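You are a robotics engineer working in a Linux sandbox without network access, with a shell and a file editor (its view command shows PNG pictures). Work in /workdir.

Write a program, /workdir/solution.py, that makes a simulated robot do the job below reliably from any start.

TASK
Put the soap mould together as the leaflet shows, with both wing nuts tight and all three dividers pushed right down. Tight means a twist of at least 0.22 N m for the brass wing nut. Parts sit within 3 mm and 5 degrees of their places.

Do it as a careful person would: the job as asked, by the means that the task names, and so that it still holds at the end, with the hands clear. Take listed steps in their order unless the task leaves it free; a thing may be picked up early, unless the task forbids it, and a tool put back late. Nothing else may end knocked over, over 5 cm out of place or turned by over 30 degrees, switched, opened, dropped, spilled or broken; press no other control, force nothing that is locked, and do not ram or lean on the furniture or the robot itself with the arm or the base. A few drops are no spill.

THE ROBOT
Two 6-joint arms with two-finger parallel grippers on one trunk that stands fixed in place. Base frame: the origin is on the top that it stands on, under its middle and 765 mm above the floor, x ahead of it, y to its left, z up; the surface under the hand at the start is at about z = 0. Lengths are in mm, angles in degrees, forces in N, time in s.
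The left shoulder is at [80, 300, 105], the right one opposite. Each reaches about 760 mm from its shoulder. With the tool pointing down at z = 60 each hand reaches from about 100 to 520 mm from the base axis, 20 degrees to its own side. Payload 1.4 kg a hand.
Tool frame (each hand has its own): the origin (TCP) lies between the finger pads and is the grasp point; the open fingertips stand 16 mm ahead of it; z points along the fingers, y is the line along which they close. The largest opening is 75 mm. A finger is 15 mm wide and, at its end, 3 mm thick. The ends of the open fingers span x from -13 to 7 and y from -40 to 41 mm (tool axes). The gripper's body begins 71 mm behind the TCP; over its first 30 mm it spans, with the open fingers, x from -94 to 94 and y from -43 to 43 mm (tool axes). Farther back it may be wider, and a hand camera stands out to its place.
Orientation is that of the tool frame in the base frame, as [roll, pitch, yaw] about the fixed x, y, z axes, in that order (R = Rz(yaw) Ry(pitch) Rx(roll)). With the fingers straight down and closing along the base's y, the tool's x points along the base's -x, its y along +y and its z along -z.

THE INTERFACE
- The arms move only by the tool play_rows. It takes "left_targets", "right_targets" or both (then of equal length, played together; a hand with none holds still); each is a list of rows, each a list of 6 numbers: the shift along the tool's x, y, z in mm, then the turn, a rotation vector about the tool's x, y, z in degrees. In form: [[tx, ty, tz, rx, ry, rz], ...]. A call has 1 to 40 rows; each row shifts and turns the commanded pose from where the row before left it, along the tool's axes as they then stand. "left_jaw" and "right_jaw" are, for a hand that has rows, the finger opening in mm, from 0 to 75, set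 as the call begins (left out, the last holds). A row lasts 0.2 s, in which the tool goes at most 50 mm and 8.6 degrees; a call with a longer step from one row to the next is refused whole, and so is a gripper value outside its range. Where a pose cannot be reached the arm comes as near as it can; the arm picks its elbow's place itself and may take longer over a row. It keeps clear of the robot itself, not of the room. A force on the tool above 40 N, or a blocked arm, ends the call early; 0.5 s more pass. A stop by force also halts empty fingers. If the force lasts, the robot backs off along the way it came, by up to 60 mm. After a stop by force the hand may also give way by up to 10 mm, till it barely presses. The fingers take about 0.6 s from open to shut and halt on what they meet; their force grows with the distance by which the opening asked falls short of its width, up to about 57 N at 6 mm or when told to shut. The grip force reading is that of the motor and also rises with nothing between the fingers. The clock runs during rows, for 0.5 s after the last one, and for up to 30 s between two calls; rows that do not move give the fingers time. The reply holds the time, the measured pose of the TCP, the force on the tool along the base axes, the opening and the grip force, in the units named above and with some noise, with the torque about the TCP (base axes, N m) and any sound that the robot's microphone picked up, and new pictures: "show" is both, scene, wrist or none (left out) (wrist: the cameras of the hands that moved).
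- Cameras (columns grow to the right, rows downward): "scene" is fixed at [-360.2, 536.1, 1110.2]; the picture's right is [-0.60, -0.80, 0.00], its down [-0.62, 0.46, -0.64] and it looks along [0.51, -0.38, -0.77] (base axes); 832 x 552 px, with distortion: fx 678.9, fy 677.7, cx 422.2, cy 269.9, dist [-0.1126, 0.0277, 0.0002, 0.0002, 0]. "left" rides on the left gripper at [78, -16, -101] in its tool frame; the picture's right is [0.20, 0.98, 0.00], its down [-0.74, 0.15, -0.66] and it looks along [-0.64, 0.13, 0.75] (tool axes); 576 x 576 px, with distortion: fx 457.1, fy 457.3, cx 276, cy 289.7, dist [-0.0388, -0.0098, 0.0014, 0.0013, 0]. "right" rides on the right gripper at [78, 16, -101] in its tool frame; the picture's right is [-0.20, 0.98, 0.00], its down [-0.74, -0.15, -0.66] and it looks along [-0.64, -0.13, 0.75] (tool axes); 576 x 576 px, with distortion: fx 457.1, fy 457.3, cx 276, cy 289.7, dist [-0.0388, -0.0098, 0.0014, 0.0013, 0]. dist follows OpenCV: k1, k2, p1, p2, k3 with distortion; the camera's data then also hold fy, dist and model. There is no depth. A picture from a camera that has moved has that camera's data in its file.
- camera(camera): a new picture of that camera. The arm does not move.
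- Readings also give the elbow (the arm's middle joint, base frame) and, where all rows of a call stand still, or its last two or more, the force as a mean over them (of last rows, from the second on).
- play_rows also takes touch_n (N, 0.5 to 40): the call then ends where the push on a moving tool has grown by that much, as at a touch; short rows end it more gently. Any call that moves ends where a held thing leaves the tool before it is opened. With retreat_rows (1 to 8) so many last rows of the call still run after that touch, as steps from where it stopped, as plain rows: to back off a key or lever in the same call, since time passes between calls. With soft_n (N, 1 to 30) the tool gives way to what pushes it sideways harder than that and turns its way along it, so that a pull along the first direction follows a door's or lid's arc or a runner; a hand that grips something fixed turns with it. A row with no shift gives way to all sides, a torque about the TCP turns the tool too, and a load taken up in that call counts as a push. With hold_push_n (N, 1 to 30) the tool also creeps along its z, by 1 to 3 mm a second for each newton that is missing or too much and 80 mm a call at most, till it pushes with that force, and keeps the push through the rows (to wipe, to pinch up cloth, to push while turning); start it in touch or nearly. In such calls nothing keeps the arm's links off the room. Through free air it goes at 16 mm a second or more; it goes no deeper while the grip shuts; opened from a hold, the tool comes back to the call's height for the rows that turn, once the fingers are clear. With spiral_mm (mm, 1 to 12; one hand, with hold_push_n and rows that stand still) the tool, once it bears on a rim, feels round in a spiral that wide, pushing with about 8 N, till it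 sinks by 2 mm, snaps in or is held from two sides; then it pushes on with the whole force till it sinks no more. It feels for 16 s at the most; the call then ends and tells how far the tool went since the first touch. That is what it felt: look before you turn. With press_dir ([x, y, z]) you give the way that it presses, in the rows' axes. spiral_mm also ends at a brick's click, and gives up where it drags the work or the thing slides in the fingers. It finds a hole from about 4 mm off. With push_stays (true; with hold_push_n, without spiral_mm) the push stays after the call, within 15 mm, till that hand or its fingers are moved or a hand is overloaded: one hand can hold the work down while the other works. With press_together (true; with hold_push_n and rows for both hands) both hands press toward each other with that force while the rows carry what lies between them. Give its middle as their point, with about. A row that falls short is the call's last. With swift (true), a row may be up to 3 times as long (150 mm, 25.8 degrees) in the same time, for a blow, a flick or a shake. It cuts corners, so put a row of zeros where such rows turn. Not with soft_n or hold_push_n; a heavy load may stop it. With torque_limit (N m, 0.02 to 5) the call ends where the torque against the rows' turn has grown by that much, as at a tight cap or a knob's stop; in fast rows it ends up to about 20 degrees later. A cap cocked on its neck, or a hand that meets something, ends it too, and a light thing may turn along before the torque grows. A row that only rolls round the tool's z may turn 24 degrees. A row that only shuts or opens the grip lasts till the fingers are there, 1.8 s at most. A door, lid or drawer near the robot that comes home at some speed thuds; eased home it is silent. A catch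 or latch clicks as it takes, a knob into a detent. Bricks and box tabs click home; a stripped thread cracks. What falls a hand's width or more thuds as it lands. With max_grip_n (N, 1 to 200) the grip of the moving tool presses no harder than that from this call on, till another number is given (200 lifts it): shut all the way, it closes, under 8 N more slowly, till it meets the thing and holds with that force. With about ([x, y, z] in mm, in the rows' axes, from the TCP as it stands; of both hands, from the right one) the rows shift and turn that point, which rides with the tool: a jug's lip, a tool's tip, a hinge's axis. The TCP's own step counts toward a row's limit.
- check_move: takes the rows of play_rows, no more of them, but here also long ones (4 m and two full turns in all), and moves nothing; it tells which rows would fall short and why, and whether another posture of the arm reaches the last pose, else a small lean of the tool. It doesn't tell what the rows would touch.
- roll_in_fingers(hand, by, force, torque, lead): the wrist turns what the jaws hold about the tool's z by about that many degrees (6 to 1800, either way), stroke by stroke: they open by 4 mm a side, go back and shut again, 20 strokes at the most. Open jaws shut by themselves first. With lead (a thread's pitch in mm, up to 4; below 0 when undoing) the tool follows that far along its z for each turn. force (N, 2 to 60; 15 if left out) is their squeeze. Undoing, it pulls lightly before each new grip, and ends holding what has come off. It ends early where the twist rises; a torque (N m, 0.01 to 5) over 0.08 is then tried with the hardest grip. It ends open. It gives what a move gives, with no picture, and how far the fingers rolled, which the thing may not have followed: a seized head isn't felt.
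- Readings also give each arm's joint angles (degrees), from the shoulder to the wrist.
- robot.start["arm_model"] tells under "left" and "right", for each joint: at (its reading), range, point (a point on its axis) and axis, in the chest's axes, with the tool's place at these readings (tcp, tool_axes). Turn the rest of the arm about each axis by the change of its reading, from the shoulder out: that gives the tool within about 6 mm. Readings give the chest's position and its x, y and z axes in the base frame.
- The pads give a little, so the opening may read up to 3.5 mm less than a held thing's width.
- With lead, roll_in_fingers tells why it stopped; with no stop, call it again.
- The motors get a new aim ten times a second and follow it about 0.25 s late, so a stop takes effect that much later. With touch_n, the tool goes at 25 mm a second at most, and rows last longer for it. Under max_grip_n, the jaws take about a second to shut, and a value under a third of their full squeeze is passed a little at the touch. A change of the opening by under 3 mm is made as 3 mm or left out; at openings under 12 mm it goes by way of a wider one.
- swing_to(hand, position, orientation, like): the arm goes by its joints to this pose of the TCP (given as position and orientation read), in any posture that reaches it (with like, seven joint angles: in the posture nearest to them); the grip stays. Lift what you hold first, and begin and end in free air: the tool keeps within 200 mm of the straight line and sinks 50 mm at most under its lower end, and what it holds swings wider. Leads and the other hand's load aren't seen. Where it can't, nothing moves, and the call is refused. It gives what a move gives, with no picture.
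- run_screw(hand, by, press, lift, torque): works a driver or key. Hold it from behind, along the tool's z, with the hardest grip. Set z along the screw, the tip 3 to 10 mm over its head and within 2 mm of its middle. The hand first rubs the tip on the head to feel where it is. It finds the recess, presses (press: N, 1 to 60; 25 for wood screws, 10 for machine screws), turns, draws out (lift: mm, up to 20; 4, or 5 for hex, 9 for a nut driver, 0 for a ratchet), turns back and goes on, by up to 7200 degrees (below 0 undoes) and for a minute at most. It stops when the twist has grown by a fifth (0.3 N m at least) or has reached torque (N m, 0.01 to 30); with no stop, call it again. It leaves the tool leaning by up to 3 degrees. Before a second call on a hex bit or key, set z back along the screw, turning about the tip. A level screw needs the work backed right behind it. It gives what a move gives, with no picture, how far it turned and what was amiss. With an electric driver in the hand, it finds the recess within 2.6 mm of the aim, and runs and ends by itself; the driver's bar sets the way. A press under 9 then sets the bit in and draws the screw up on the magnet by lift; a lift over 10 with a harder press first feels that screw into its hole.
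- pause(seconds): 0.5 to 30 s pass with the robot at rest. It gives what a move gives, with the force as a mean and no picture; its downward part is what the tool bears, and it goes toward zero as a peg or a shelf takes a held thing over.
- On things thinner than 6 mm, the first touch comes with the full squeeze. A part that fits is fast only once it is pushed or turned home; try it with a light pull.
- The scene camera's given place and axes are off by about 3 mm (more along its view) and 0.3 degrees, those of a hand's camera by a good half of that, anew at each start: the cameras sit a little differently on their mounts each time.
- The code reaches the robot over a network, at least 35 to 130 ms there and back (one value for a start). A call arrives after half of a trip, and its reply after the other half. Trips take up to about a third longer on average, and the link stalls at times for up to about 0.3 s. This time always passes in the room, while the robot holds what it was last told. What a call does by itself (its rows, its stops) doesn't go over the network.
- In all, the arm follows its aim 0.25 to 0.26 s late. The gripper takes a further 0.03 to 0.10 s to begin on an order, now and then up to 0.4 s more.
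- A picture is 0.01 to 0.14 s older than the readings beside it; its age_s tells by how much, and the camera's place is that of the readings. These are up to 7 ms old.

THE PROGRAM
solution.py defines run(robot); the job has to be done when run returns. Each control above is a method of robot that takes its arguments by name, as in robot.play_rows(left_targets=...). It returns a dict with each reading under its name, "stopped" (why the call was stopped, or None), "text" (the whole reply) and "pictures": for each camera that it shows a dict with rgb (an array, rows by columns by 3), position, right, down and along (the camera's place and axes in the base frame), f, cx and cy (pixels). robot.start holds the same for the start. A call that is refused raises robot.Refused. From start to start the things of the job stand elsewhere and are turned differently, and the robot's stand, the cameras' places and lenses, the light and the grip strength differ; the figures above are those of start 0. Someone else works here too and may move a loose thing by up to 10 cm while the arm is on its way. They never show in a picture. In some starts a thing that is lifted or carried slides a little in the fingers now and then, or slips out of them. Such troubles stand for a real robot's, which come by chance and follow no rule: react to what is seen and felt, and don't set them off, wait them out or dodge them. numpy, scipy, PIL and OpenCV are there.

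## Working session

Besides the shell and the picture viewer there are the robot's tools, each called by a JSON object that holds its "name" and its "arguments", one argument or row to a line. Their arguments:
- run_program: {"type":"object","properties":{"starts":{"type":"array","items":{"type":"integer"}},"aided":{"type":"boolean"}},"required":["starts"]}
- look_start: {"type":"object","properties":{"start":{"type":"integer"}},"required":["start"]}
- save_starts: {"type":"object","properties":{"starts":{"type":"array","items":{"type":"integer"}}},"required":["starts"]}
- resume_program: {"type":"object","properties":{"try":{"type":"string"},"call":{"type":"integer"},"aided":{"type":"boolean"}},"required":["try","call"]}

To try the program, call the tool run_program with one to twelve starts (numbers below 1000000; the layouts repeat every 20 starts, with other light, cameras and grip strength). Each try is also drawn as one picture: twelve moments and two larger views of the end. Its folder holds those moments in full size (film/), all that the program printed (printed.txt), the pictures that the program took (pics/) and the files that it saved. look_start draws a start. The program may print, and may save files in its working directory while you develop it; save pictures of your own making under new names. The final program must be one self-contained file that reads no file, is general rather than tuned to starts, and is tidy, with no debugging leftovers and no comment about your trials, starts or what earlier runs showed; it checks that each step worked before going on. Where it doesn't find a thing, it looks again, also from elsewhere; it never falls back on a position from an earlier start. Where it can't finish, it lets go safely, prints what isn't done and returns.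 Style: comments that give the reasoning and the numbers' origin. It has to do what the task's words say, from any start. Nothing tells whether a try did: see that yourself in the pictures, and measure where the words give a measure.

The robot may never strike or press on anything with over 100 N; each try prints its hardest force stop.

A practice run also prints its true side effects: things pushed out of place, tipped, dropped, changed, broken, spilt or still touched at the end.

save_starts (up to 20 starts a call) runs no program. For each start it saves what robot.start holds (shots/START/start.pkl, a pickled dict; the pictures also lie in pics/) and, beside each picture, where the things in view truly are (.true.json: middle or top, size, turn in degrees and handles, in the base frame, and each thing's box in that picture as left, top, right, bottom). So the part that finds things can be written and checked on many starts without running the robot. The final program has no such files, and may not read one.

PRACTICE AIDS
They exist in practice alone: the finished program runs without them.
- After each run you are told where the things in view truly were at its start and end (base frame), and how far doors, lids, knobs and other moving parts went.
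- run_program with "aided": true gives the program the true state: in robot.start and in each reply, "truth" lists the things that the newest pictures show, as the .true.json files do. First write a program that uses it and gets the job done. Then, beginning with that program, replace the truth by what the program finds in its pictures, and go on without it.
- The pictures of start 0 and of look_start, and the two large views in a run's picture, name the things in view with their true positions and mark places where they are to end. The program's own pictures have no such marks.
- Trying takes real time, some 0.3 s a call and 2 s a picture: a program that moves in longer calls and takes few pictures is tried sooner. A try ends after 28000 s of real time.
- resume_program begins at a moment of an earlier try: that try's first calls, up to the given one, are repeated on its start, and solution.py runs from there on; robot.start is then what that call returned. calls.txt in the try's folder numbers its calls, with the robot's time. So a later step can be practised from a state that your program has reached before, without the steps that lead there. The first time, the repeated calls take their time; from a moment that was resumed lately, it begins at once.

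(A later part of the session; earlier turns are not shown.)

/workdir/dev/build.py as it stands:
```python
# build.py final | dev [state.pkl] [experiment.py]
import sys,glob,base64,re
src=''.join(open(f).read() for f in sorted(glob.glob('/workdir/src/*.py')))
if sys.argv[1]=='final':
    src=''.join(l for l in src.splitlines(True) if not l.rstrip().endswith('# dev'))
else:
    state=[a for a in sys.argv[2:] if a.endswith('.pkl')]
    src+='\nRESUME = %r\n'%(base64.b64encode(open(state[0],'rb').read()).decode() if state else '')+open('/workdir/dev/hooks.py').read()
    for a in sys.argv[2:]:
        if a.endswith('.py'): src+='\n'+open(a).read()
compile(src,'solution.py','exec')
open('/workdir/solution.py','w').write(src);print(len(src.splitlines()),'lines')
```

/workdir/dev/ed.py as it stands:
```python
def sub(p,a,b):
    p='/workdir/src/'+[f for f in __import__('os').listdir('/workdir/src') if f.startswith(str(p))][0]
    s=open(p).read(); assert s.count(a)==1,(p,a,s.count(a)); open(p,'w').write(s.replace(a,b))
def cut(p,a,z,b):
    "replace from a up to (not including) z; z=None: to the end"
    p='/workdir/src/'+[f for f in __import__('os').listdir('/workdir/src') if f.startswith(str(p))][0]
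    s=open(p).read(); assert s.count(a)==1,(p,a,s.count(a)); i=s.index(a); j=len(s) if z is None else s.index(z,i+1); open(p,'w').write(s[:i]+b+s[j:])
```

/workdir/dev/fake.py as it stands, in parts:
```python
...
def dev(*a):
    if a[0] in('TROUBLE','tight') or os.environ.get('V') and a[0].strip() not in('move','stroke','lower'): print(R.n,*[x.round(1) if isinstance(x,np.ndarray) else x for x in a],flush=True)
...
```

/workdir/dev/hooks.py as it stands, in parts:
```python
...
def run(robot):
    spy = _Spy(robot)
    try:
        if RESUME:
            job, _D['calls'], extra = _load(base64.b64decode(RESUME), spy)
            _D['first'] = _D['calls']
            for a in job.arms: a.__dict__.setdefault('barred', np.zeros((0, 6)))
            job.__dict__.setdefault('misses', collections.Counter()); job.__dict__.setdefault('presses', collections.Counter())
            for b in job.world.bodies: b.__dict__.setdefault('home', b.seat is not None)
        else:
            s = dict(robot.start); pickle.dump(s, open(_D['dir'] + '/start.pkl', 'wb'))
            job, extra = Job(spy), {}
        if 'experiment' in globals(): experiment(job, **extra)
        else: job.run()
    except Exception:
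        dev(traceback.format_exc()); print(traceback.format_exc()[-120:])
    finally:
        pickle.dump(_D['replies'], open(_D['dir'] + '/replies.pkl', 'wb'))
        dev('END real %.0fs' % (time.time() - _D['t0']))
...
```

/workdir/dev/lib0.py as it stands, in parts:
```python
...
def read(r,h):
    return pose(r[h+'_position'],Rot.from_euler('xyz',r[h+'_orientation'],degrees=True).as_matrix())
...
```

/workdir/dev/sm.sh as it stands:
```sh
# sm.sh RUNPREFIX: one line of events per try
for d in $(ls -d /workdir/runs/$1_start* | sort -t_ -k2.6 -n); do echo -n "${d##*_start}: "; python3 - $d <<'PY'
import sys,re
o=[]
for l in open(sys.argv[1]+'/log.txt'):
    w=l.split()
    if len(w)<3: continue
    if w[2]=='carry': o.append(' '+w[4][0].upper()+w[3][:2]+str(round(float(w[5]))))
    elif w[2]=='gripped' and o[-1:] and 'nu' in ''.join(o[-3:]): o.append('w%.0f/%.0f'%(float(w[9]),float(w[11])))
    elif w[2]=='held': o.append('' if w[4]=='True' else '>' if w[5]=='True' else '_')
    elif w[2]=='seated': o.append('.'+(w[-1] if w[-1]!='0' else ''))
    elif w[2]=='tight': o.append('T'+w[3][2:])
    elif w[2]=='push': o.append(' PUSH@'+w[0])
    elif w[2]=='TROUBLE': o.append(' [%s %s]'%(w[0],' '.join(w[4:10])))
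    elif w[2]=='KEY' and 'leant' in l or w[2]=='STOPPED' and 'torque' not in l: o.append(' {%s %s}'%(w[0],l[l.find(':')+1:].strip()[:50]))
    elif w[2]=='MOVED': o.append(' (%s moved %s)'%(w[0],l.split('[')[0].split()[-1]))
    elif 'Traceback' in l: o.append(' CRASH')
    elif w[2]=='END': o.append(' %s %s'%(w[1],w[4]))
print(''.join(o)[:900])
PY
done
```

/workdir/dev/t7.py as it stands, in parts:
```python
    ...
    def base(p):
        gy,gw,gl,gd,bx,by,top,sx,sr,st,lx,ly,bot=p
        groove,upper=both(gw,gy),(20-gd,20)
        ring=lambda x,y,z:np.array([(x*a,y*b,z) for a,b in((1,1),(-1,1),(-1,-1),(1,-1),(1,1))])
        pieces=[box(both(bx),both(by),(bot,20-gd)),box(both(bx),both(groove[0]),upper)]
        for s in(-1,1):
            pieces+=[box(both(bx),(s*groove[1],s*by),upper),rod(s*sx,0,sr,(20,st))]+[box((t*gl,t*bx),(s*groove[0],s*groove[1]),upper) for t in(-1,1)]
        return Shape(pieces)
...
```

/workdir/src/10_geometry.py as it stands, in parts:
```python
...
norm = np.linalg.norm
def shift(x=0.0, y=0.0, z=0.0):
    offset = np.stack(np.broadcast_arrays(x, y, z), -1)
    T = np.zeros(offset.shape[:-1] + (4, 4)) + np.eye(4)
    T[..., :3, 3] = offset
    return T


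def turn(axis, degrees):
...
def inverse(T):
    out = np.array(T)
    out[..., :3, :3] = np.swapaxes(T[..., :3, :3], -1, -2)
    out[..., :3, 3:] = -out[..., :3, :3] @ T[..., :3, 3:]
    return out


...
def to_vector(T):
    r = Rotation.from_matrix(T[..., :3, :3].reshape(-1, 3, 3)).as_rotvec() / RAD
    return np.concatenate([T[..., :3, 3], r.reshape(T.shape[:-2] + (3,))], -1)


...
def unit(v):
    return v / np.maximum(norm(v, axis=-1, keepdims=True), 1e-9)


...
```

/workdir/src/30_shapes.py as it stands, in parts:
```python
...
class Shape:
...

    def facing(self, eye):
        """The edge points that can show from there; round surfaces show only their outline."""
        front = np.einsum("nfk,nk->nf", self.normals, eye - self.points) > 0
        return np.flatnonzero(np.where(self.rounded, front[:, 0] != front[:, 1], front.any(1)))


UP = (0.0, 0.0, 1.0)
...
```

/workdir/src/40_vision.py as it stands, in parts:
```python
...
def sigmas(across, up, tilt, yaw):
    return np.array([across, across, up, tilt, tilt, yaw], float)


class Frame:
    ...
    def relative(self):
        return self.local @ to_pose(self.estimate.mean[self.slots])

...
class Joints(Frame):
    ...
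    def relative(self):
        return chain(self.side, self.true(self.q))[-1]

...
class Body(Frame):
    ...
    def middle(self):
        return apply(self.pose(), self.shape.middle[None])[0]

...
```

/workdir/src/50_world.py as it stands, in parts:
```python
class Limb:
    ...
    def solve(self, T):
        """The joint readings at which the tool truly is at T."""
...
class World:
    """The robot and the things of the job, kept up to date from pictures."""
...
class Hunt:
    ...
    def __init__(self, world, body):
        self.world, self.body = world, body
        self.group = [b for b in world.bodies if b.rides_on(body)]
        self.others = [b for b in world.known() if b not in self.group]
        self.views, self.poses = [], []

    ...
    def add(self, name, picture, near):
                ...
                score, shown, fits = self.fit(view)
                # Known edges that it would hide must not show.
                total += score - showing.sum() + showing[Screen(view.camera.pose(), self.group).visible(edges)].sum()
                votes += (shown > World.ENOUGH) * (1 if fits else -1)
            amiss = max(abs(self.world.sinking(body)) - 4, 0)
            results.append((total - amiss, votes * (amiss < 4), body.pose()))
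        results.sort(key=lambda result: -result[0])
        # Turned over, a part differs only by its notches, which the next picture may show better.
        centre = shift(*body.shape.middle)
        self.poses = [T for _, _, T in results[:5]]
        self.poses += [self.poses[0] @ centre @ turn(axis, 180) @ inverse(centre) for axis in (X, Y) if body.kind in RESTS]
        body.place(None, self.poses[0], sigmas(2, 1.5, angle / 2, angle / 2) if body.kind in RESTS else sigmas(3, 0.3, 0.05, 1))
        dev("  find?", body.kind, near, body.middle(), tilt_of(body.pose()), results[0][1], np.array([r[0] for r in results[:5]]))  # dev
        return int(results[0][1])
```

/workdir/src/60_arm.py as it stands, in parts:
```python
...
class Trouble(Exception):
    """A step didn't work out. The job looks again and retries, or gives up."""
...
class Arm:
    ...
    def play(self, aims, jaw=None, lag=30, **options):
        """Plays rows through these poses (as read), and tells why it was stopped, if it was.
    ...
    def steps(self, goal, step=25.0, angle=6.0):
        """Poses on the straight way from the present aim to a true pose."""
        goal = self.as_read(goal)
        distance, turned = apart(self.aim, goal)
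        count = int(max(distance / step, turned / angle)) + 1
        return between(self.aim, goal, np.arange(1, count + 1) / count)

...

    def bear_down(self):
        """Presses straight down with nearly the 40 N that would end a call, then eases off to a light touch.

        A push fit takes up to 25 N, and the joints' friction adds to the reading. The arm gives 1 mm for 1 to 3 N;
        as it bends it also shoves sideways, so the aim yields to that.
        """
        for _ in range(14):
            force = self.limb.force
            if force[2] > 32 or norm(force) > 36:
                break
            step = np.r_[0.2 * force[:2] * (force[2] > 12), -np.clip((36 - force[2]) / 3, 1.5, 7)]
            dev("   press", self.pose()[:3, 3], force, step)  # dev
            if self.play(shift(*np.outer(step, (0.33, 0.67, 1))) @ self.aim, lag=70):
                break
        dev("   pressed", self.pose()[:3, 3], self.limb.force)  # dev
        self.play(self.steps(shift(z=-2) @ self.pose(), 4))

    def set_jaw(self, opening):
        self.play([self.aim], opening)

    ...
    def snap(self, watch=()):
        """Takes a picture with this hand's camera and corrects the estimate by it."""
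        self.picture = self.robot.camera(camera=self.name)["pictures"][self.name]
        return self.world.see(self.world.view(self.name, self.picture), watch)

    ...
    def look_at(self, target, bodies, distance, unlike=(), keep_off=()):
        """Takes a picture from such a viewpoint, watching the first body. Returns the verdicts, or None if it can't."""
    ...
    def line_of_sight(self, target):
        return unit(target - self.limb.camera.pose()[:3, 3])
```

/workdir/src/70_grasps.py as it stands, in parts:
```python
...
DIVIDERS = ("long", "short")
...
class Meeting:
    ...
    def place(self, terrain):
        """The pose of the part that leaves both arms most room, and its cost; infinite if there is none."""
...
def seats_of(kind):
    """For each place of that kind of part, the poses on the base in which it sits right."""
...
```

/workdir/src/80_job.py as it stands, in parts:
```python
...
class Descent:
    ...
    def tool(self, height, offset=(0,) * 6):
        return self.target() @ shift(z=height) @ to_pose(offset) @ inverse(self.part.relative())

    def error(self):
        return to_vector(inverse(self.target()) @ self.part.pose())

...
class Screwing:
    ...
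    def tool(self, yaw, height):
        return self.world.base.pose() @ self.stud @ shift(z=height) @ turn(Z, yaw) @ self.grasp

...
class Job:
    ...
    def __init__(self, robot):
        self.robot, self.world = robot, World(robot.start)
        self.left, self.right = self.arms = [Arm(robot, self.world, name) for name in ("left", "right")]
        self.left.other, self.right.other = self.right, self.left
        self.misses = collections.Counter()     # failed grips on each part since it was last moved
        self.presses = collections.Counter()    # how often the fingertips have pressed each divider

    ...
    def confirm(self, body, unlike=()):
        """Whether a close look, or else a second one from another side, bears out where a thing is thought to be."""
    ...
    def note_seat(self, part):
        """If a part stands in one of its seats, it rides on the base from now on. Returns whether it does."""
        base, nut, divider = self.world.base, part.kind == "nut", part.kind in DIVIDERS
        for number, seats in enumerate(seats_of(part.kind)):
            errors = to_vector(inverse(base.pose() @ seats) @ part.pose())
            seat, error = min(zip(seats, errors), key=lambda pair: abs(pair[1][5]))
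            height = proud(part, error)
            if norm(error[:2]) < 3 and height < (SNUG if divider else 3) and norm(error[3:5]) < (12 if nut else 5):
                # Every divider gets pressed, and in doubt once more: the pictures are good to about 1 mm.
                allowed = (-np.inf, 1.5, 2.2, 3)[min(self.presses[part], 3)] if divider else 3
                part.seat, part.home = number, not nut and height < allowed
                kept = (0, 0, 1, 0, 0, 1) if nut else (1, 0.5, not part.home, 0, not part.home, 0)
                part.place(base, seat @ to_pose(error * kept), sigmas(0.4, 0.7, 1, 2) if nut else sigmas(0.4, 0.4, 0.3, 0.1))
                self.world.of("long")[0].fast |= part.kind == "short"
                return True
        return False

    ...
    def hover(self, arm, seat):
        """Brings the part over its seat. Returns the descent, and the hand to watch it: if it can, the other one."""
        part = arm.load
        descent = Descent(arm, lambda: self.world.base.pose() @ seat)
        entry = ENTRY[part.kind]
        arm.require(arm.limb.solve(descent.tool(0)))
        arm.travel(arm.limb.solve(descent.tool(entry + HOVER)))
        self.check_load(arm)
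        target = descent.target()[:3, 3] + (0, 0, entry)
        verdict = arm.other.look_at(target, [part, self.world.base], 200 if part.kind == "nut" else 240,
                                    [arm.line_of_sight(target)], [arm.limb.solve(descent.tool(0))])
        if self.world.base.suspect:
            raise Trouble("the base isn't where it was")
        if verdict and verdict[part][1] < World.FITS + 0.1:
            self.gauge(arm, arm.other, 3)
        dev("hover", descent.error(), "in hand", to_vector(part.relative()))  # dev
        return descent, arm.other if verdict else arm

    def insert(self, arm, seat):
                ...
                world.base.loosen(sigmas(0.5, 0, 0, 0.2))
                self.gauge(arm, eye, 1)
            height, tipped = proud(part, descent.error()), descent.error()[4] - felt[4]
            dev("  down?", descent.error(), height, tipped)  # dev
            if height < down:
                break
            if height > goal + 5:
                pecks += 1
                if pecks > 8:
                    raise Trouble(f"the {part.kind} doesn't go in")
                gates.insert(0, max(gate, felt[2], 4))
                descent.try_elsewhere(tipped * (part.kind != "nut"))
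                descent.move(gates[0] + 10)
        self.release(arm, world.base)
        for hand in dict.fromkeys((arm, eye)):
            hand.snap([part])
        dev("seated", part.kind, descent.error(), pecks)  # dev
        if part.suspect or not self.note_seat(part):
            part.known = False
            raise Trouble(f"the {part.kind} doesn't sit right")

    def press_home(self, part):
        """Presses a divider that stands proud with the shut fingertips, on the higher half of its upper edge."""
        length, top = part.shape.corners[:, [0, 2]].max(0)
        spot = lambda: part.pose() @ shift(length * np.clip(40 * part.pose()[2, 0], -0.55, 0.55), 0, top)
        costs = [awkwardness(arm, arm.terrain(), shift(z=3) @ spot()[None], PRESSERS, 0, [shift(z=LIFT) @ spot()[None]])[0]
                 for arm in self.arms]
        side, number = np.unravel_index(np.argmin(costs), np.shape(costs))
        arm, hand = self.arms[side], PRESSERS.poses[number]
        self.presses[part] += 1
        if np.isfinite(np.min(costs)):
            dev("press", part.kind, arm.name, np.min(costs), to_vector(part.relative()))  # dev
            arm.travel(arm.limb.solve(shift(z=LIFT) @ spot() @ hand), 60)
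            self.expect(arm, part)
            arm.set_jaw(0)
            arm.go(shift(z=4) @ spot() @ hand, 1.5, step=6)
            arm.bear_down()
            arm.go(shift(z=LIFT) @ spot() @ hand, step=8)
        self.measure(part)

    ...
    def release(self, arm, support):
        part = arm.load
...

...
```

View /workdir/v/a.png

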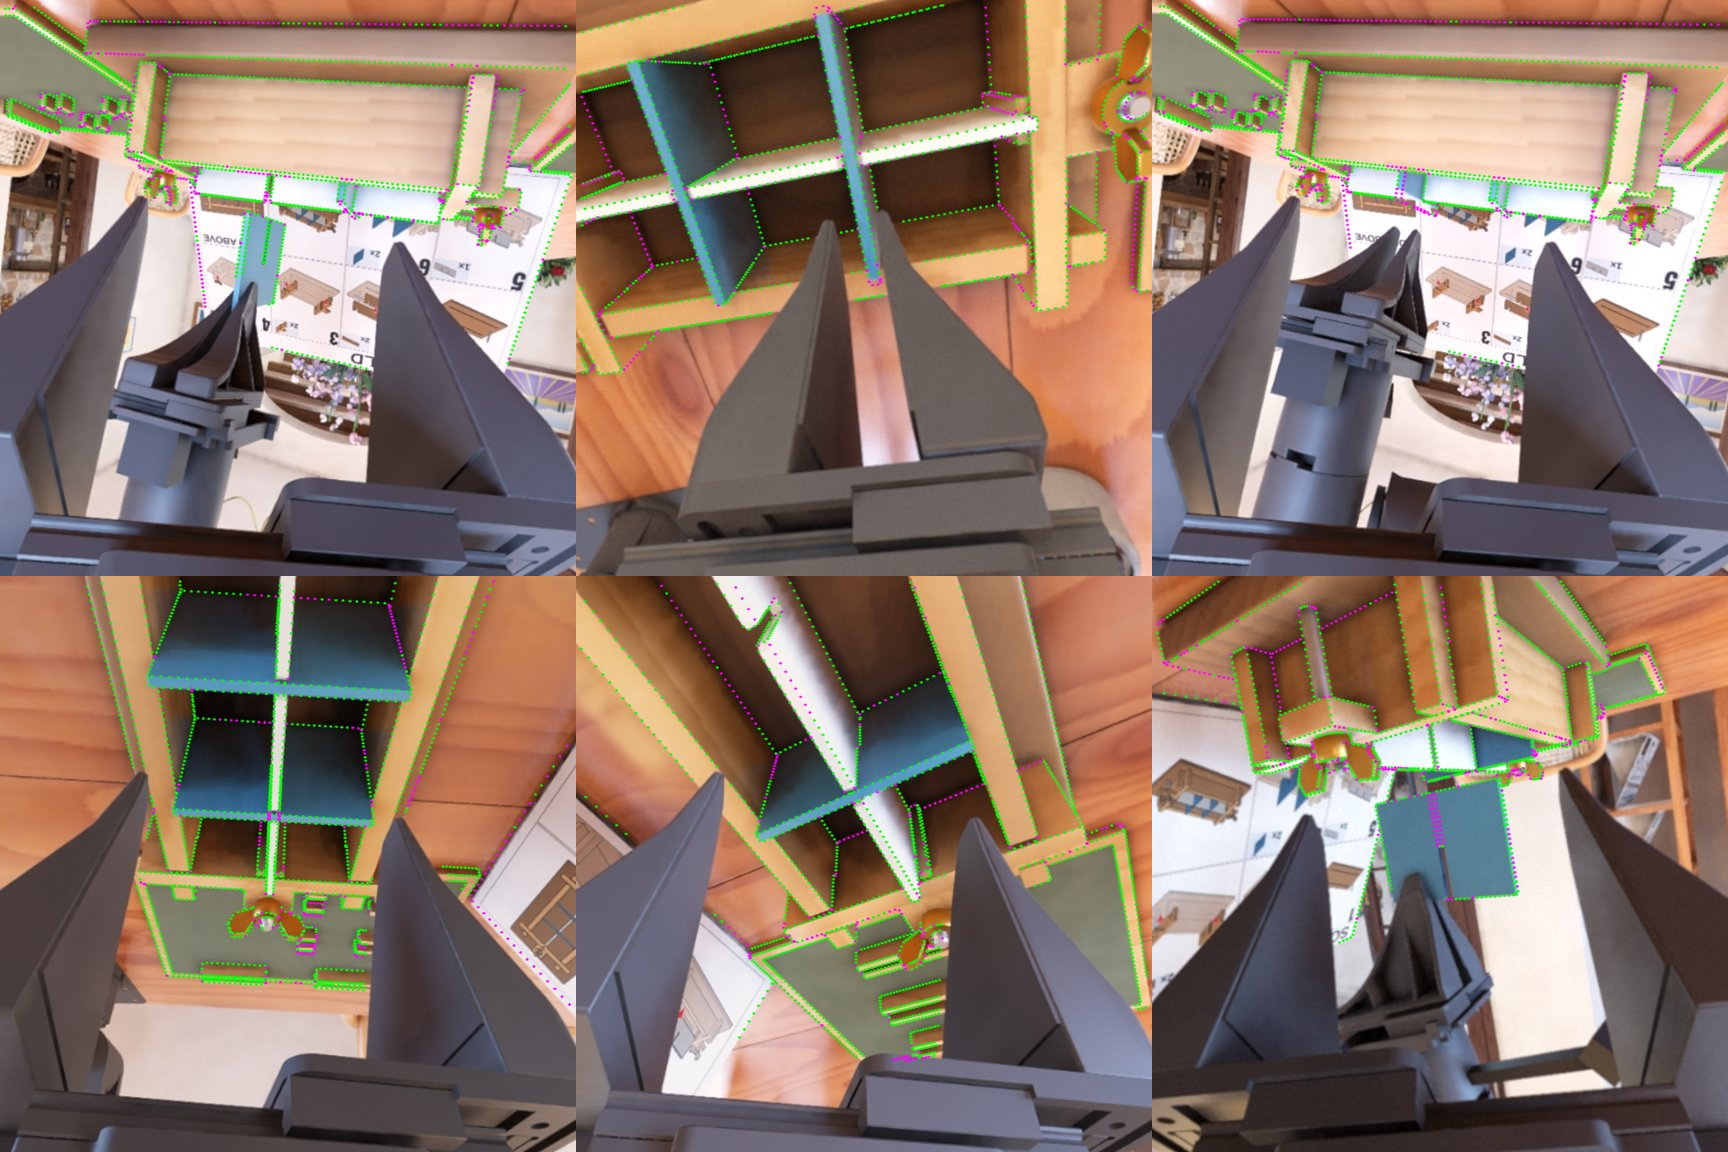

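```bash
cd /workdir && python3 - <<'E'
exec(open('dev/ed.py').read())
cut(60,"    def bear_down(self):","    def set_jaw",'''    def bear_down(self):
        """Presses straight down, with nearly the 40 N that would end a call, till nothing gives; then it eases off.

        A push fit takes up to 25 N, and the joints' friction adds to the reading. The arm gives 1 mm for 1 to 3 N.
        """
        for _ in range(20):
            height, deeper = self.pose()[2, 3], np.clip((36 - self.limb.force[2]) / 3, 1.5, 7)
            dev("   press", self.pose()[:3, 3], self.limb.force, deeper)  # dev
            if self.play(shift(z=np.linspace(0, -deeper, 4)[1:]) @ self.aim, lag=70) or norm(self.limb.force) > 37:
                break
            if self.limb.force[2] > 32 and height - self.pose()[2, 3] < 0.4 * deeper:
                break
        dev("   pressed", self.pose()[:3, 3], self.limb.force)  # dev
        self.play(self.steps(shift(z=-2) @ self.pose(), 4))

''')
sub(80,'''        verdict = arm.other.look_at(target, [part, self.world.base], 200 if part.kind == "nut" else 240,
                                    [arm.line_of_sight(target)], [arm.limb.solve(descent.tool(0))])
''','''        # The hand's own camera looks along the pads, so the other one had best look across them.
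        along = unit(np.cross(arm.pose()[:3, 1], UP))
        unlike = [arm.line_of_sight(target), unit(along - (0, 0, 0.7)), unit(-along - (0, 0, 0.7))]
        verdict = arm.other.look_at(target, [part, self.world.base], 200 if part.kind == "nut" else 240,
                                    unlike, [arm.limb.solve(descent.tool(0))])
''')
sub(80,'''                if pecks > 8:
                    raise''','''                if pecks > 8:
                    # Every second time, it is put down and looked at afresh.
                    self.jams[part] += 1
                    part.known = self.jams[part] % 2 == 1
                    raise''')
cut(80,'''        self.release(arm, world.base)
        for hand in''',"    def press_home",'''        self.release(arm, world.base)
        if part.kind in DIVIDERS:
            # One that fits loosely drops the rest of the way.
            part.place(world.base, shift(z=-descent.height() / 2) @ part.relative(), sigmas(1, 4, 1.5, 0.7))
        share = max(hand.snap([part])[part][1] for hand in dict.fromkeys((arm, eye)))
        dev("seated", part.kind, descent.error(), pecks)  # dev
        part.suspect = False
        if not ((share > World.FITS or self.confirm(part)) and self.note_seat(part)):
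            part.known = False
            raise Trouble(f"the {part.kind} doesn't sit right")

''')
sub(80,'''        self.presses = collections.Counter()''','''        self.jams = collections.Counter()       # how often each part wouldn't go in
        self.presses = collections.Counter()''')
sub(80,'''        for number, seats in enumerate(seats_of(part.kind)):
            errors = to_vector(inverse(base.pose() @ seats) @ part.pose())''','''        pose = part.pose()
        # Down in the mould a short divider's slot doesn't show; but upside down it couldn't have got there.
        if part.kind == "short" and pose[2, 2] < 0:
            pose = pose @ part.shape.turned_over(X)
        for number, seats in enumerate(seats_of(part.kind)):
            errors = to_vector(inverse(base.pose() @ seats) @ pose)''')
sub(50,'''        centre = shift(*body.shape.middle)
        self.poses =''','''        self.poses =''')
sub(50,"self.poses[0] @ centre @ turn(axis, 180) @ inverse(centre) for","self.poses[0] @ body.shape.turned_over(axis) for")
sub(30,'''    def facing(self, eye):''','''    def turned_over(self, axis):
        """Half a turn about its middle."""
        return shift(*self.middle) @ turn(axis, 180) @ shift(*-self.middle)

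    def facing(self, eye):''')
E
sed -i "s/job.__dict__.setdefault('misses', collections.Counter());/job.__dict__.setdefault('misses', collections.Counter()); job.__dict__.setdefault('jams', collections.Counter());/" dev/hooks.py
sed -i "s/    elif w\[2\]=='push':/    elif w[2]=='measured': o.append('P' if w[5]=='True' else 'p')\n    elif w[2]=='push':/" dev/sm.sh
OPENBLAS_NUM_THREADS=1 python3 dev/fake.py 18; python3 dev/build.py dev
```

```text
255 tight 0.02 (np.float64(-130.00000000000017), np.float64(0.6041666666666714)) [305.  80.   0.   0.   0.  83.]
356 tight 0.02 (np.float64(164.99999999999986), np.float64(0.2395833333333286)) [305.  80.   0.   0.   0.  83.]
The mould is together.
18 calls 634 open []  Lsi12 Lsi12 Ren30 Ren30 Len30 Lnu45 Rnu45 Lnu45 Llo4 Rsh4 Lsh4 Rsh4 30s
2767 lines
```

{"name": "run_program", "arguments": {
  "starts": [9,10,11,13,14,15,16,18,19,7],
  "aided": true
}}

```text
start 9: the program ran to its end; ended at 1006 s after 725 calls; force stops 1, the hardest at 40 N; side effects: none; picture: runs/029_start9/film.png
truly, at the start (base frame, mm): soap mould base middle [252.0, 104.0, 46.0], turned -93.0 degrees; soap mould side middle [298.0, 452.0, 38.0], turned -3.0 degrees; soap mould end middle [312.0, -118.0, 36.0], turned -93.0 degrees; short soap divider middle [205.0, -253.0, 42.0], turned -3.0 degrees; soap mould side middle [295.0, 382.0, 38.0], turned -3.0 degrees; soap mould end middle [309.0, -188.0, 36.0], turned -93.0 degrees; short soap divider middle [330.0, -258.0, 42.0], turned -3.0 degrees; long soap divider middle [292.0, 312.0, 42.0], turned -3.0 degrees; brass wing nut middle [145.0, -70.0, 17.0], turned 160.0 degrees; brass wing nut middle [164.0, -201.0, 17.0], turned -179.0 degrees; left soap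 mould parts board middle [295.0, 382.0, 12.0], turned -93.0 degrees; right soap mould parts board middle [269.0, -177.0, 12.0], turned -93.0 degrees; soap mould leaflet middle [522.0, 91.0, 133.0], turned -92.0 degrees
truly, at the end (base frame, mm): soap mould base middle [255.0, 103.0, 46.0], turned -92.0 degrees; soap mould side middle [204.0, 104.0, 46.0], turned -92.0 degrees; soap mould end middle [250.0, -10.0, 48.0], turned -92.0 degrees; short soap divider middle [254.0, 71.0, 54.0], turned 177.0 degrees; soap mould side middle [306.0, 100.0, 46.0], turned -92.0 degrees; soap mould end middle [259.0, 215.0, 48.0], turned 88.0 degrees; short soap divider middle [256.0, 133.0, 54.0], turned -3.0 degrees; long soap divider middle [255.0, 103.0, 54.0], turned -92.0 degrees; brass wing nut middle [260.0, 225.0, 87.0], turned -22.0 degrees; brass wing nut middle [249.0, -19.0, 87.0], turned 24.0 degrees; left soap mould parts board middle [295.0, 382.0, 12.0], turned -93.0 degrees; right soap mould parts board middle [269.0, -177.0, 12.0], turned -93.0 degrees; soap mould leaflet middle [522.0, 91.0, 133.0], turned -92.0 degrees
The mould is together.

start 10: the program ran to its end; ended at 1035 s after 727 calls; force stops 0; side effects: none; picture: runs/029_start10/film.png
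truly, at the start (base frame, mm): soap mould base middle [310.0, 70.0, 46.0], turned -85.0 degrees; soap mould side middle [357.0, 430.0, 38.0], turned 2.0 degrees; soap mould end middle [395.0, -136.0, 36.0], turned -85.0 degrees; short soap divider middle [308.0, -284.0, 42.0], turned 5.0 degrees; soap mould side middle [360.0, 360.0, 38.0], turned 2.0 degrees; soap mould end middle [401.0, -206.0, 36.0], turned -85.0 degrees; short soap divider middle [432.0, -273.0, 42.0], turned 5.0 degrees; long soap divider middle [362.0, 290.0, 42.0], turned 2.0 degrees; brass wing nut middle [206.0, -144.0, 9.0], turned 34.0 degrees; brass wing nut middle [275.0, -175.0, 17.0], turned -51.0 degrees; left soap mould parts board middle [360.0, 360.0, 12.0], turned -88.0 degrees; right soap mould parts board middle [361.0, -201.0, 12.0], turned -85.0 degrees; soap mould leaflet middle [610.0, 89.0, 133.0], turned -87.0 degrees
truly, at the end (base frame, mm): soap mould base middle [311.0, 70.0, 46.0], turned -85.0 degrees; soap mould side middle [363.0, 74.0, 46.0], turned -85.0 degrees; soap mould end middle [302.0, 181.0, 48.0], turned 95.0 degrees; short soap divider middle [314.0, 38.0, 54.0], turned 5.0 degrees; soap mould side middle [261.0, 65.0, 46.0], turned -85.0 degrees; soap mould end middle [321.0, -43.0, 48.0], turned -85.0 degrees; short soap divider middle [309.0, 100.0, 54.0], turned 5.0 degrees; long soap divider middle [311.0, 69.0, 54.0], turned -85.0 degrees; brass wing nut middle [301.0, 191.0, 87.0], turned 11.0 degrees; brass wing nut middle [322.0, -52.0, 87.0], turned -159.0 degrees; left soap mould parts board middle [360.0, 360.0, 12.0], turned -88.0 degrees; right soap mould parts board middle [361.0, -201.0, 12.0], turned -85.0 degrees; soap mould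 leaflet middle [610.0, 89.0, 133.0], turned -87.0 degrees
The mould is together.

start 11: the program ran to its end; ended at 987 s after 665 calls; force stops 0; side effects: none; picture: runs/029_start11/film.png
truly, at the start (base frame, mm): soap mould base middle [312.0, 69.0, 46.0], turned -98.0 degrees; soap mould side middle [392.0, 411.0, 38.0], turned -8.0 degrees; soap mould end middle [351.0, -158.0, 36.0], turned -98.0 degrees; short soap divider middle [232.0, -282.0, 42.0], turned -8.0 degrees; soap mould side middle [382.0, 342.0, 38.0], turned -8.0 degrees; soap mould end middle [341.0, -227.0, 36.0], turned -98.0 degrees; short soap divider middle [356.0, -299.0, 42.0], turned -8.0 degrees; long soap divider middle [372.0, 272.0, 42.0], turned -8.0 degrees; brass wing nut middle [240.0, -138.0, 17.0], turned 62.0 degrees; brass wing nut middle [207.0, -209.0, 20.0], turned -98.0 degrees; left soap mould parts board middle [381.0, 342.0, 12.0], turned -98.0 degrees; right soap mould parts board middle [302.0, -213.0, 12.0], turned -98.0 degrees; soap mould leaflet middle [580.0, 30.0, 133.0], turned -97.0 degrees; right nativity scene parts board middle [309.0, -133.0, -201.0], turned -98.0 degrees; plain gauze panel middle [419.0, -213.0, -305.0], turned -98.0 degrees
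truly, at the end (base frame, mm): soap mould base middle [313.0, 68.0, 46.0], turned -100.0 degrees; soap mould side middle [263.0, 76.0, 46.0], turned -100.0 degrees; soap mould end middle [333.0, 178.0, 48.0], turned 80.0 degrees; short soap divider middle [309.0, 38.0, 54.0], turned 170.0 degrees; soap mould side middle [364.0, 59.0, 46.0], turned -100.0 degrees; soap mould end middle [295.0, -43.0, 48.0], turned -100.0 degrees; short soap divider middle [319.0, 98.0, 54.0], turned -9.0 degrees; long soap divider middle [314.0, 68.0, 54.0], turned -99.0 degrees; brass wing nut middle [334.0, 188.0, 87.0], turned 149.0 degrees; brass wing nut middle [293.0, -52.0, 87.0], turned -129.0 degrees; left soap mould parts board middle [381.0, 342.0, 12.0], turned -98.0 degrees; right soap mould parts board middle [302.0, -213.0, 12.0], turned -98.0 degrees; soap mould leaflet middle [580.0, 30.0, 133.0], turned -97.0 degrees
The mould is together.

start 13: the program ran to its end; ended at 968 s after 684 calls; force stops 1, the hardest at 41 N; side effects: none; picture: runs/029_start13/film.png
truly, at the start (base frame, mm): soap mould base middle [256.0, 128.0, 46.0], turned -89.0 degrees; soap mould side middle [288.0, 486.0, 38.0], turned 3.0 degrees; soap mould end middle [319.0, -78.0, 36.0], turned -88.0 degrees; short soap divider middle [223.0, -220.0, 42.0], turned 2.0 degrees; soap mould side middle [292.0, 416.0, 38.0], turned 3.0 degrees; soap mould end middle [321.0, -148.0, 36.0], turned -88.0 degrees; short soap divider middle [348.0, -217.0, 42.0], turned 2.0 degrees; long soap divider middle [295.0, 346.0, 42.0], turned 3.0 degrees; brass wing nut middle [171.0, -77.0, 17.0], turned -142.0 degrees; brass wing nut middle [167.0, -161.0, 17.0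], turned 43.0 degrees; left soap mould parts board middle [291.0, 416.0, 12.0], turned -87.0 degrees; soap mould leaflet middle [546.0, 148.0, 133.0], turned -86.0 degrees; right soap mould parts board middle [280.0, -141.0, 12.0], turned -88.0 degrees
truly, at the end (base frame, mm): soap mould base middle [260.0, 128.0, 46.0], turned -89.0 degrees; soap mould side middle [312.0, 128.0, 46.0], turned -89.0 degrees; soap mould end middle [262.0, 16.0, 48.0], turned -89.0 degrees; short soap divider middle [261.0, 97.0, 54.0], turned -1.0 degrees; soap mould side middle [210.0, 127.0, 46.0], turned -89.0 degrees; soap mould end middle [260.0, 240.0, 48.0], turned 91.0 degrees; short soap divider middle [260.0, 160.0, 54.0], turned 1.0 degrees; long soap divider middle [260.0, 128.0, 54.0], turned -89.0 degrees; brass wing nut middle [262.0, 6.0, 87.0], turned -74.0 degrees; brass wing nut middle [259.0, 250.0, 87.0], turned 19.0 degrees; left soap mould parts board middle [291.0, 416.0, 12.0], turned -87.0 degrees; soap mould leaflet middle [546.0, 148.0, 133.0], turned -86.0 degrees; right soap mould parts board middle [280.0, -141.0, 12.0], turned -88.0 degrees
The mould is together.

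start 14: the program ran to its end; ended at 1087 s after 769 calls; force stops 0; side effects: none; picture: runs/029_start14/film.png
truly, at the start (base frame, mm): soap mould base middle [289.0, 106.0, 46.0], turned -94.0 degrees; soap mould side middle [384.0, 443.0, 38.0], turned -4.0 degrees; soap mould end middle [349.0, -118.0, 36.0], turned -93.0 degrees; short soap divider middle [241.0, -251.0, 42.0], turned -3.0 degrees; soap mould side middle [379.0, 373.0, 38.0], turned -4.0 degrees; soap mould end middle [345.0, -187.0, 36.0], turned -93.0 degrees; short soap divider middle [366.0, -258.0, 42.0], turned -3.0 degrees; long soap divider middle [374.0, 303.0, 42.0], turned -4.0 degrees; brass wing nut middle [214.0, -107.0, 20.0], turned -93.0 degrees; left soap mould parts board middle [379.0, 373.0, 12.0], turned -94.0 degrees; right soap mould parts board middle [305.0, -177.0, 12.0], turned -93.0 degrees; soap mould leaflet middle [599.0, 77.0, 133.0], turned -93.0 degrees
truly, at the end (base frame, mm): soap mould base middle [291.0, 107.0, 46.0], turned -95.0 degrees; soap mould side middle [341.0, 102.0, 46.0], turned -95.0 degrees; soap mould end middle [281.0, -5.0, 48.0], turned -95.0 degrees; short soap divider middle [289.0, 77.0, 54.0], turned 175.0 degrees; soap mould side middle [240.0, 111.0, 46.0], turned -95.0 degrees; soap mould end middle [301.0, 219.0, 48.0], turned 85.0 degrees; short soap divider middle [294.0, 138.0, 54.0], turned -5.0 degrees; long soap divider middle [291.0, 107.0, 54.0], turned -95.0 degrees; brass wing nut middle [280.0, -14.0, 87.0], turned 50.0 degrees; brass wing nut middle [301.0, 229.0, 87.0], turned -4.0 degrees; left soap mould parts board middle [379.0, 373.0, 12.0], turned -94.0 degrees; right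 soap mould parts board middle [305.0, -177.0, 12.0], turned -93.0 degrees; soap mould leaflet middle [599.0, 77.0, 133.0], turned -93.0 degrees
The mould is together.

start 15: the program ran to its end; ended at 989 s after 733 calls; force stops 0; side effects: none; picture: runs/029_start15/film.png
truly, at the start (base frame, mm): soap mould base middle [295.0, 93.0, 46.0], turned -95.0 degrees; soap mould side middle [386.0, 433.0, 38.0], turned -7.0 degrees; soap mould end middle [345.0, -132.0, 36.0], turned -95.0 degrees; soap mould side middle [378.0, 363.0, 38.0], turned -7.0 degrees; soap mould end middle [338.0, -201.0, 36.0], turned -95.0 degrees; short soap divider middle [357.0, -273.0, 42.0], turned -5.0 degrees; long soap divider middle [370.0, 294.0, 42.0], turned -7.0 degrees; brass wing nut middle [201.0, -92.0, 17.0], turned -153.0 degrees; brass wing nut middle [221.0, -197.0, 17.0], turned 15.0 degrees; left soap mould parts board middle [378.0, 363.0, 12.0], turned -97.0 degrees; right soap mould parts board middle [299.0, -189.0, 12.0], turned -95.0 degrees; soap mould leaflet middle [584.0, 57.0, 133.0], turned -96.0 degrees
truly, at the end (base frame, mm): soap mould base middle [299.0, 92.0, 46.0], turned -94.0 degrees; soap mould side middle [249.0, 95.0, 46.0], turned -94.0 degrees; soap mould end middle [291.0, -20.0, 48.0], turned -94.0 degrees; short soap divider middle [302.0, 123.0, 54.0], turned 175.0 degrees; soap mould side middle [350.0, 88.0, 46.0], turned -94.0 degrees; soap mould end middle [308.0, 204.0, 48.0], turned 86.0 degrees; short soap divider middle [298.0, 61.0, 54.0], turned -5.0 degrees; long soap divider middle [300.0, 92.0, 54.0], turned -94.0 degrees; brass wing nut middle [290.0, -30.0, 87.0], turned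 -13.0 degrees; brass wing nut middle [309.0, 214.0, 87.0], turned 49.0 degrees; left soap mould parts board middle [378.0, 363.0, 12.0], turned -97.0 degrees; right soap mould parts board middle [299.0, -189.0, 12.0], turned -95.0 degrees; soap mould leaflet middle [584.0, 57.0, 133.0], turned -96.0 degrees
The mould is together.

start 16: the program ran to its end; ended at 944 s after 685 calls; force stops 0; side effects: none; picture: runs/029_start16/film.png
truly, at the start (base frame, mm): soap mould base middle [267.0, 91.0, 46.0], turned -90.0 degrees; soap mould side middle [319.0, 433.0, 38.0], turned 0.0 degrees; soap mould end middle [337.0, -126.0, 36.0], turned -90.0 degrees; short soap divider middle [237.0, -266.0, 42.0], turned 0.0 degrees; soap mould side middle [318.0, 363.0, 38.0], turned 0.0 degrees; soap mould end middle [337.0, -196.0, 36.0], turned -90.0 degrees; short soap divider middle [362.0, -266.0, 42.0], turned 0.0 degrees; long soap divider middle [318.0, 293.0, 42.0], turned 0.0 degrees; brass wing nut middle [191.0, -98.0, 17.0], turned -100.0 degrees; brass wing nut middle [224.0, -175.0, 17.0], turned -99.0 degrees; left soap mould parts board middle [318.0, 363.0, 12.0], turned -90.0 degrees; right soap mould parts board middle [297.0, -188.0, 12.0], turned -90.0 degrees; soap mould leaflet middle [556.0, 81.0, 133.0], turned -89.0 degrees
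truly, at the end (base frame, mm): soap mould base middle [270.0, 91.0, 46.0], turned -90.0 degrees; soap mould side middle [321.0, 90.0, 46.0], turned -90.0 degrees; soap mould end middle [271.0, -22.0, 48.0], turned -90.0 degrees; short soap divider middle [270.0, 59.0, 54.0], turned -177.0 degrees; soap mould side middle [219.0, 90.0, 46.0], turned -90.0 degrees; soap mould end middle [270.0, 203.0, 48.0], turned 90.0 degrees; short soap divider middle [270.0, 121.0, 54.0], turned 1.0 degrees; long soap divider middle [270.0, 90.0, 54.0], turned -90.0 degrees; brass wing nut middle [269.0, 213.0, 87.0], turned -17.0 degrees; brass wing nut middle [271.0, -31.0, 87.0], turned 92.0 degrees; left soap mould parts board middle [318.0, 363.0, 12.0], turned -90.0 degrees; right soap mould parts board middle [297.0, -188.0, 12.0], turned -90.0 degrees; soap mould leaflet middle [556.0, 81.0, 133.0], turned -89.0 degrees
The mould is together.

start 18: the program ran to its end; ended at 968 s after 709 calls; force stops 0; side effects: none; picture: runs/029_start18/film.png
truly, at the start (base frame, mm): soap mould base middle [305.0, 80.0, 46.0], turned -97.0 degrees; soap mould side middle [375.0, 424.0, 38.0], turned -7.0 degrees; soap mould end middle [349.0, -145.0, 36.0], turned -97.0 degrees; short soap divider middle [233.0, -272.0, 42.0], turned -7.0 degrees; soap mould side middle [367.0, 355.0, 38.0], turned -7.0 degrees; soap mould end middle [340.0, -215.0, 36.0], turned -97.0 degrees; short soap divider middle [357.0, -287.0, 42.0], turned -7.0 degrees; long soap divider middle [359.0, 285.0, 42.0], turned -7.0 degrees; brass wing nut middle [160.0, -108.0, 9.0], turned -96.0 degrees; brass wing nut middle [233.0, -166.0, 17.0], turned 101.0 degrees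; left soap mould parts board middle [367.0, 355.0, 12.0], turned -97.0 degrees; right soap mould parts board middle [302.0, -202.0, 12.0], turned -97.0 degrees; soap mould leaflet middle [573.0, 48.0, 133.0], turned -96.0 degrees
truly, at the end (base frame, mm): soap mould base middle [311.0, 77.0, 46.0], turned -95.0 degrees; soap mould side middle [362.0, 72.0, 46.0], turned -95.0 degrees; soap mould end middle [321.0, 189.0, 48.0], turned 85.0 degrees; short soap divider middle [309.0, 46.0, 54.0], turned 175.0 degrees; soap mould side middle [260.0, 81.0, 46.0], turned -95.0 degrees; soap mould end middle [301.0, -35.0, 48.0], turned -95.0 degrees; short soap divider middle [314.0, 108.0, 54.0], turned -5.0 degrees; long soap divider middle [311.0, 77.0, 54.0], turned -95.0 degrees; brass wing nut middle [300.0, -45.0, 87.0], turned 164.0 degrees; brass wing nut middle [322.0, 199.0, 87.0], turned -39.0 degrees; left soap mould parts board middle [367.0, 355.0, 12.0], turned -97.0 degrees; right soap mould parts board middle [302.0, -202.0, 12.0], turned -97.0 degrees; soap mould leaflet middle [573.0, 48.0, 133.0], turned -96.0 degrees
The mould is together.

start 19: the program ran to its end; ended at 2118 s after 1489 calls; force stops 1, the hardest at 42 N; side effects: none; picture: runs/029_start19/film.png
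truly, at the start (base frame, mm): soap mould base middle [286.0, 79.0, 46.0], turned -95.0 degrees; soap mould side middle [346.0, 417.0, 38.0], turned -4.0 degrees; soap mould end middle [336.0, -146.0, 36.0], turned -95.0 degrees; short soap divider middle [224.0, -276.0, 42.0], turned -5.0 degrees; soap mould side middle [341.0, 347.0, 38.0], turned -4.0 degrees; soap mould end middle [330.0, -215.0, 36.0], turned -95.0 degrees; short soap divider middle [349.0, -287.0, 42.0], turned -5.0 degrees; long soap divider middle [336.0, 277.0, 42.0], turned -4.0 degrees; brass wing nut middle [160.0, -139.0, 17.0], turned 161.0 degrees; left soap mould parts board middle [341.0, 347.0, 12.0], turned -94.0 degrees; right soap mould parts board middle [291.0, -203.0, 12.0], turned -95.0 degrees; soap mould leaflet middle [561.0, 51.0, 133.0], turned -93.0 degrees
truly, at the end (base frame, mm): soap mould base middle [283.0, 77.0, 46.0], turned -97.0 degrees; soap mould side middle [334.0, 71.0, 46.0], turned -96.0 degrees; soap mould end middle [271.0, -35.0, 48.0], turned -96.0 degrees; short soap divider middle [224.0, -276.0, 42.0], turned -5.0 degrees; soap mould side middle [232.0, 82.0, 46.0], turned -96.0 degrees; soap mould end middle [296.0, 188.0, 48.0], turned 84.0 degrees; short soap divider middle [413.0, -218.0, 10.0], turned 174.0 degrees; long soap divider middle [285.0, 74.0, 50.0], turned -93.0 degrees; brass wing nut middle [297.0, 198.0, 87.0], turned -56.0 degrees; left soap mould parts board middle [341.0, 347.0, 12.0], turned -94.0 degrees; right soap mould parts board middle [291.0, -203.0, 12.0], turned -95.0 degrees; soap mould leaflet middle [561.0, 51.0, 133.0], turned -93.0 degrees
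Giving up: the short can't be fitted.
Not done: short 2, short 1.

start 7: the program ran to its end; ended at 1178 s after 866 calls; force stops 0; side effects: none; picture: runs/029_start7/film.png
truly, at the start (base frame, mm): soap mould base middle [306.0, 66.0, 46.0], turned -93.0 degrees; soap mould side middle [384.0, 412.0, 38.0], turned -5.0 degrees; soap mould end middle [364.0, -157.0, 36.0], turned -93.0 degrees; short soap divider middle [257.0, -290.0, 42.0], turned -3.0 degrees; soap mould side middle [378.0, 342.0, 38.0], turned -5.0 degrees; soap mould end middle [360.0, -226.0, 36.0], turned -93.0 degrees; short soap divider middle [382.0, -297.0, 42.0], turned -3.0 degrees; long soap divider middle [372.0, 272.0, 42.0], turned -5.0 degrees; brass wing nut middle [195.0, -134.0, 16.0], turned 44.0 degrees; left soap mould parts board middle [378.0, 342.0, 12.0], turned -95.0 degrees; right soap mould parts board middle [321.0, -216.0, 12.0], turned -93.0 degrees; soap mould leaflet middle [594.0, 43.0, 133.0], turned -94.0 degrees
truly, at the end (base frame, mm): soap mould base middle [309.0, 64.0, 46.0], turned -95.0 degrees; soap mould side middle [360.0, 60.0, 46.0], turned -95.0 degrees; soap mould end middle [318.0, 176.0, 48.0], turned 86.0 degrees; short soap divider middle [307.0, 33.0, 54.0], turned 177.0 degrees; soap mould side middle [258.0, 68.0, 46.0], turned -94.0 degrees; soap mould end middle [300.0, -48.0, 48.0], turned -94.0 degrees; short soap divider middle [312.0, 95.0, 54.0], turned -11.0 degrees; long soap divider middle [309.0, 64.0, 54.0], turned -94.0 degrees; brass wing nut middle [299.0, -57.0, 87.0], turned 28.0 degrees; brass wing nut middle [318.0, 186.0, 87.0], turned -21.0 degrees; left soap mould parts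 board middle [378.0, 342.0, 12.0], turned -95.0 degrees; right soap mould parts board middle [321.0, -216.0, 12.0], turned -93.0 degrees; soap mould leaflet middle [594.0, 43.0, 133.0], turned -94.0 degrees
The mould is together.
```

```bash
cd /workdir && bash dev/sm.sh 029 | sed -E 's/( \([0-9]+ moved [a-z]+\))+/ (m)/g' | cut -c1-600
```

```text
7:  Lsi0. Lsi0. Ren2. Ren14_ Len1. Rnu23w44/12>w17/68.T02 Rnu24w10/3>w44/52.T02 Llo1.P Rsh8.P Rsh5.p [643 short isn't where it was] [651 short isn't where it was] [663 short isn't where it was] [671 short isn't where it was] [683 short isn't where it was] [695 short isn't where it was] [707 short isn't where it was] [719 short isn't where it was] [731 short isn't where it was] [743 short isn't where it was] [755 short isn't where it was] [767 short isn't where it was] [779 short isn't where it was] [792 short isn't where it was]PPpPPP 1178s 2726s
9:  Lsi0. Lsi0. Ren2 {110 the force on the tool passed its limit at 40 N (th}. Ren15_ Len2. Lnu10w44/48.T02 Rnu24w10/1>w44/51.T02 Llo0.P Rsh5.6 [554 short doesn't sit right] Lsh2.P Rsh6.3pPPP 1006s 2560s
10:  (m) Lsi0w12/5. Lsi0. Ren2. Ren14_ Len1. Rnu25 [223 right arm finds no free way] Rnu26w10/14>w44/63_ Rnu0w44/8.T02 Rnu26w10/19 {414 the held thing left the tool; the commanded pose i} [414 nut slipped from the fingers] Rnu26w10/19>w44/61.T02 Llo0.P Rsh6.P Rsh4.PPP 1035s 2392s
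11:  Lsi0. Lsi0. Ren2. Ren14_ Len1. Rnu0w44/10.T02 Rnu27w10/12>w44/63.T02 Llo0.P Rsh6.2 Lsh3.P Rsh8.PPP 987s 2399s
13:  Lsi0. Lsi0. Ren2. Ren15_ Len2. Rnu8 [220 nut isn't where it was] Rnu21w44/9>w17/52.T02 Rnu26w11/18>w44/62.T02 Llo0. {512 the force on the tool passed its limit at 41 N (th}P Rsh7.1 Lsh2.1P Rsh14.1PPP 968s 2337s
14:  Lsi0. Lsi0. Ren2. Ren14_ Len1. Lnu0w44/12.T02 Rnu10 [317 right arm would come too near] Rnu21w34/49 [326 grip on the nut is 33.6] Rnu27w10/1 [353 nut has slid in the fingers] Rnu24w10/4>w44/55.T02 Llo0.P Rsh7.4 Lsh2.P Rsh40>>.PPP 1087s 2622s
15:  Lsi0. Lsi0. Ren2. Ren14_ Len1. Lnu8 [222 nut has shifted] Rnu8 [230 nut isn't where it was] Lnu24w10/0>w44/57.T02 Rnu26w10/19>w44/62.T02 Llo0.P Rsh5. Lsh2.1P Rsh5.PpPPPP 989s 2369s
16:  Lsi0. Lsi0. Ren2. Ren15_ Len2. Rnu24w10/3>w45/54.T02 Rnu25w10/22>w45/65.T02 Llo0.P Rsh10.P Rsh5.5PPP 944s 2389s
18:  Lsi0. Lsi0.5 Ren2. Ren15_ Len1. Rnu22w44/10>w17/75 [315 left arm can't reach there].T02 Rnu24w10/2>w44/59.T02 Llo0.P Rsh12.3P Rsh5.PPP 968s 2401s
19:  Lsi0. Lsi0. Ren2 (m) {133 the held thing left the tool; the commanded pose i} [133 end slipped from the fingers] Ren6 [142 right arm finds no free way] Len7 (m). Ren25>. Rnu9 [270 nut isn't where it was] Rnu25w10/1 {288 the held thing left the tool; the commanded pose i} [288 nut slipped from the fingers] Lnu25w44/29> (m) {320 the held thing left the tool; the commanded pose i} [320 nut slipped from the fingers] Lnu26w10/17 [347 nut has slid in the fingers] Lnu24w10/2>w44/64.T02 PUSH@491 Lnu32 [527 nut isn't where it was] Lnu32 [553 nut isn't where it was] Lnu32w10/11>w44/68.T02 Llo0. {73
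```

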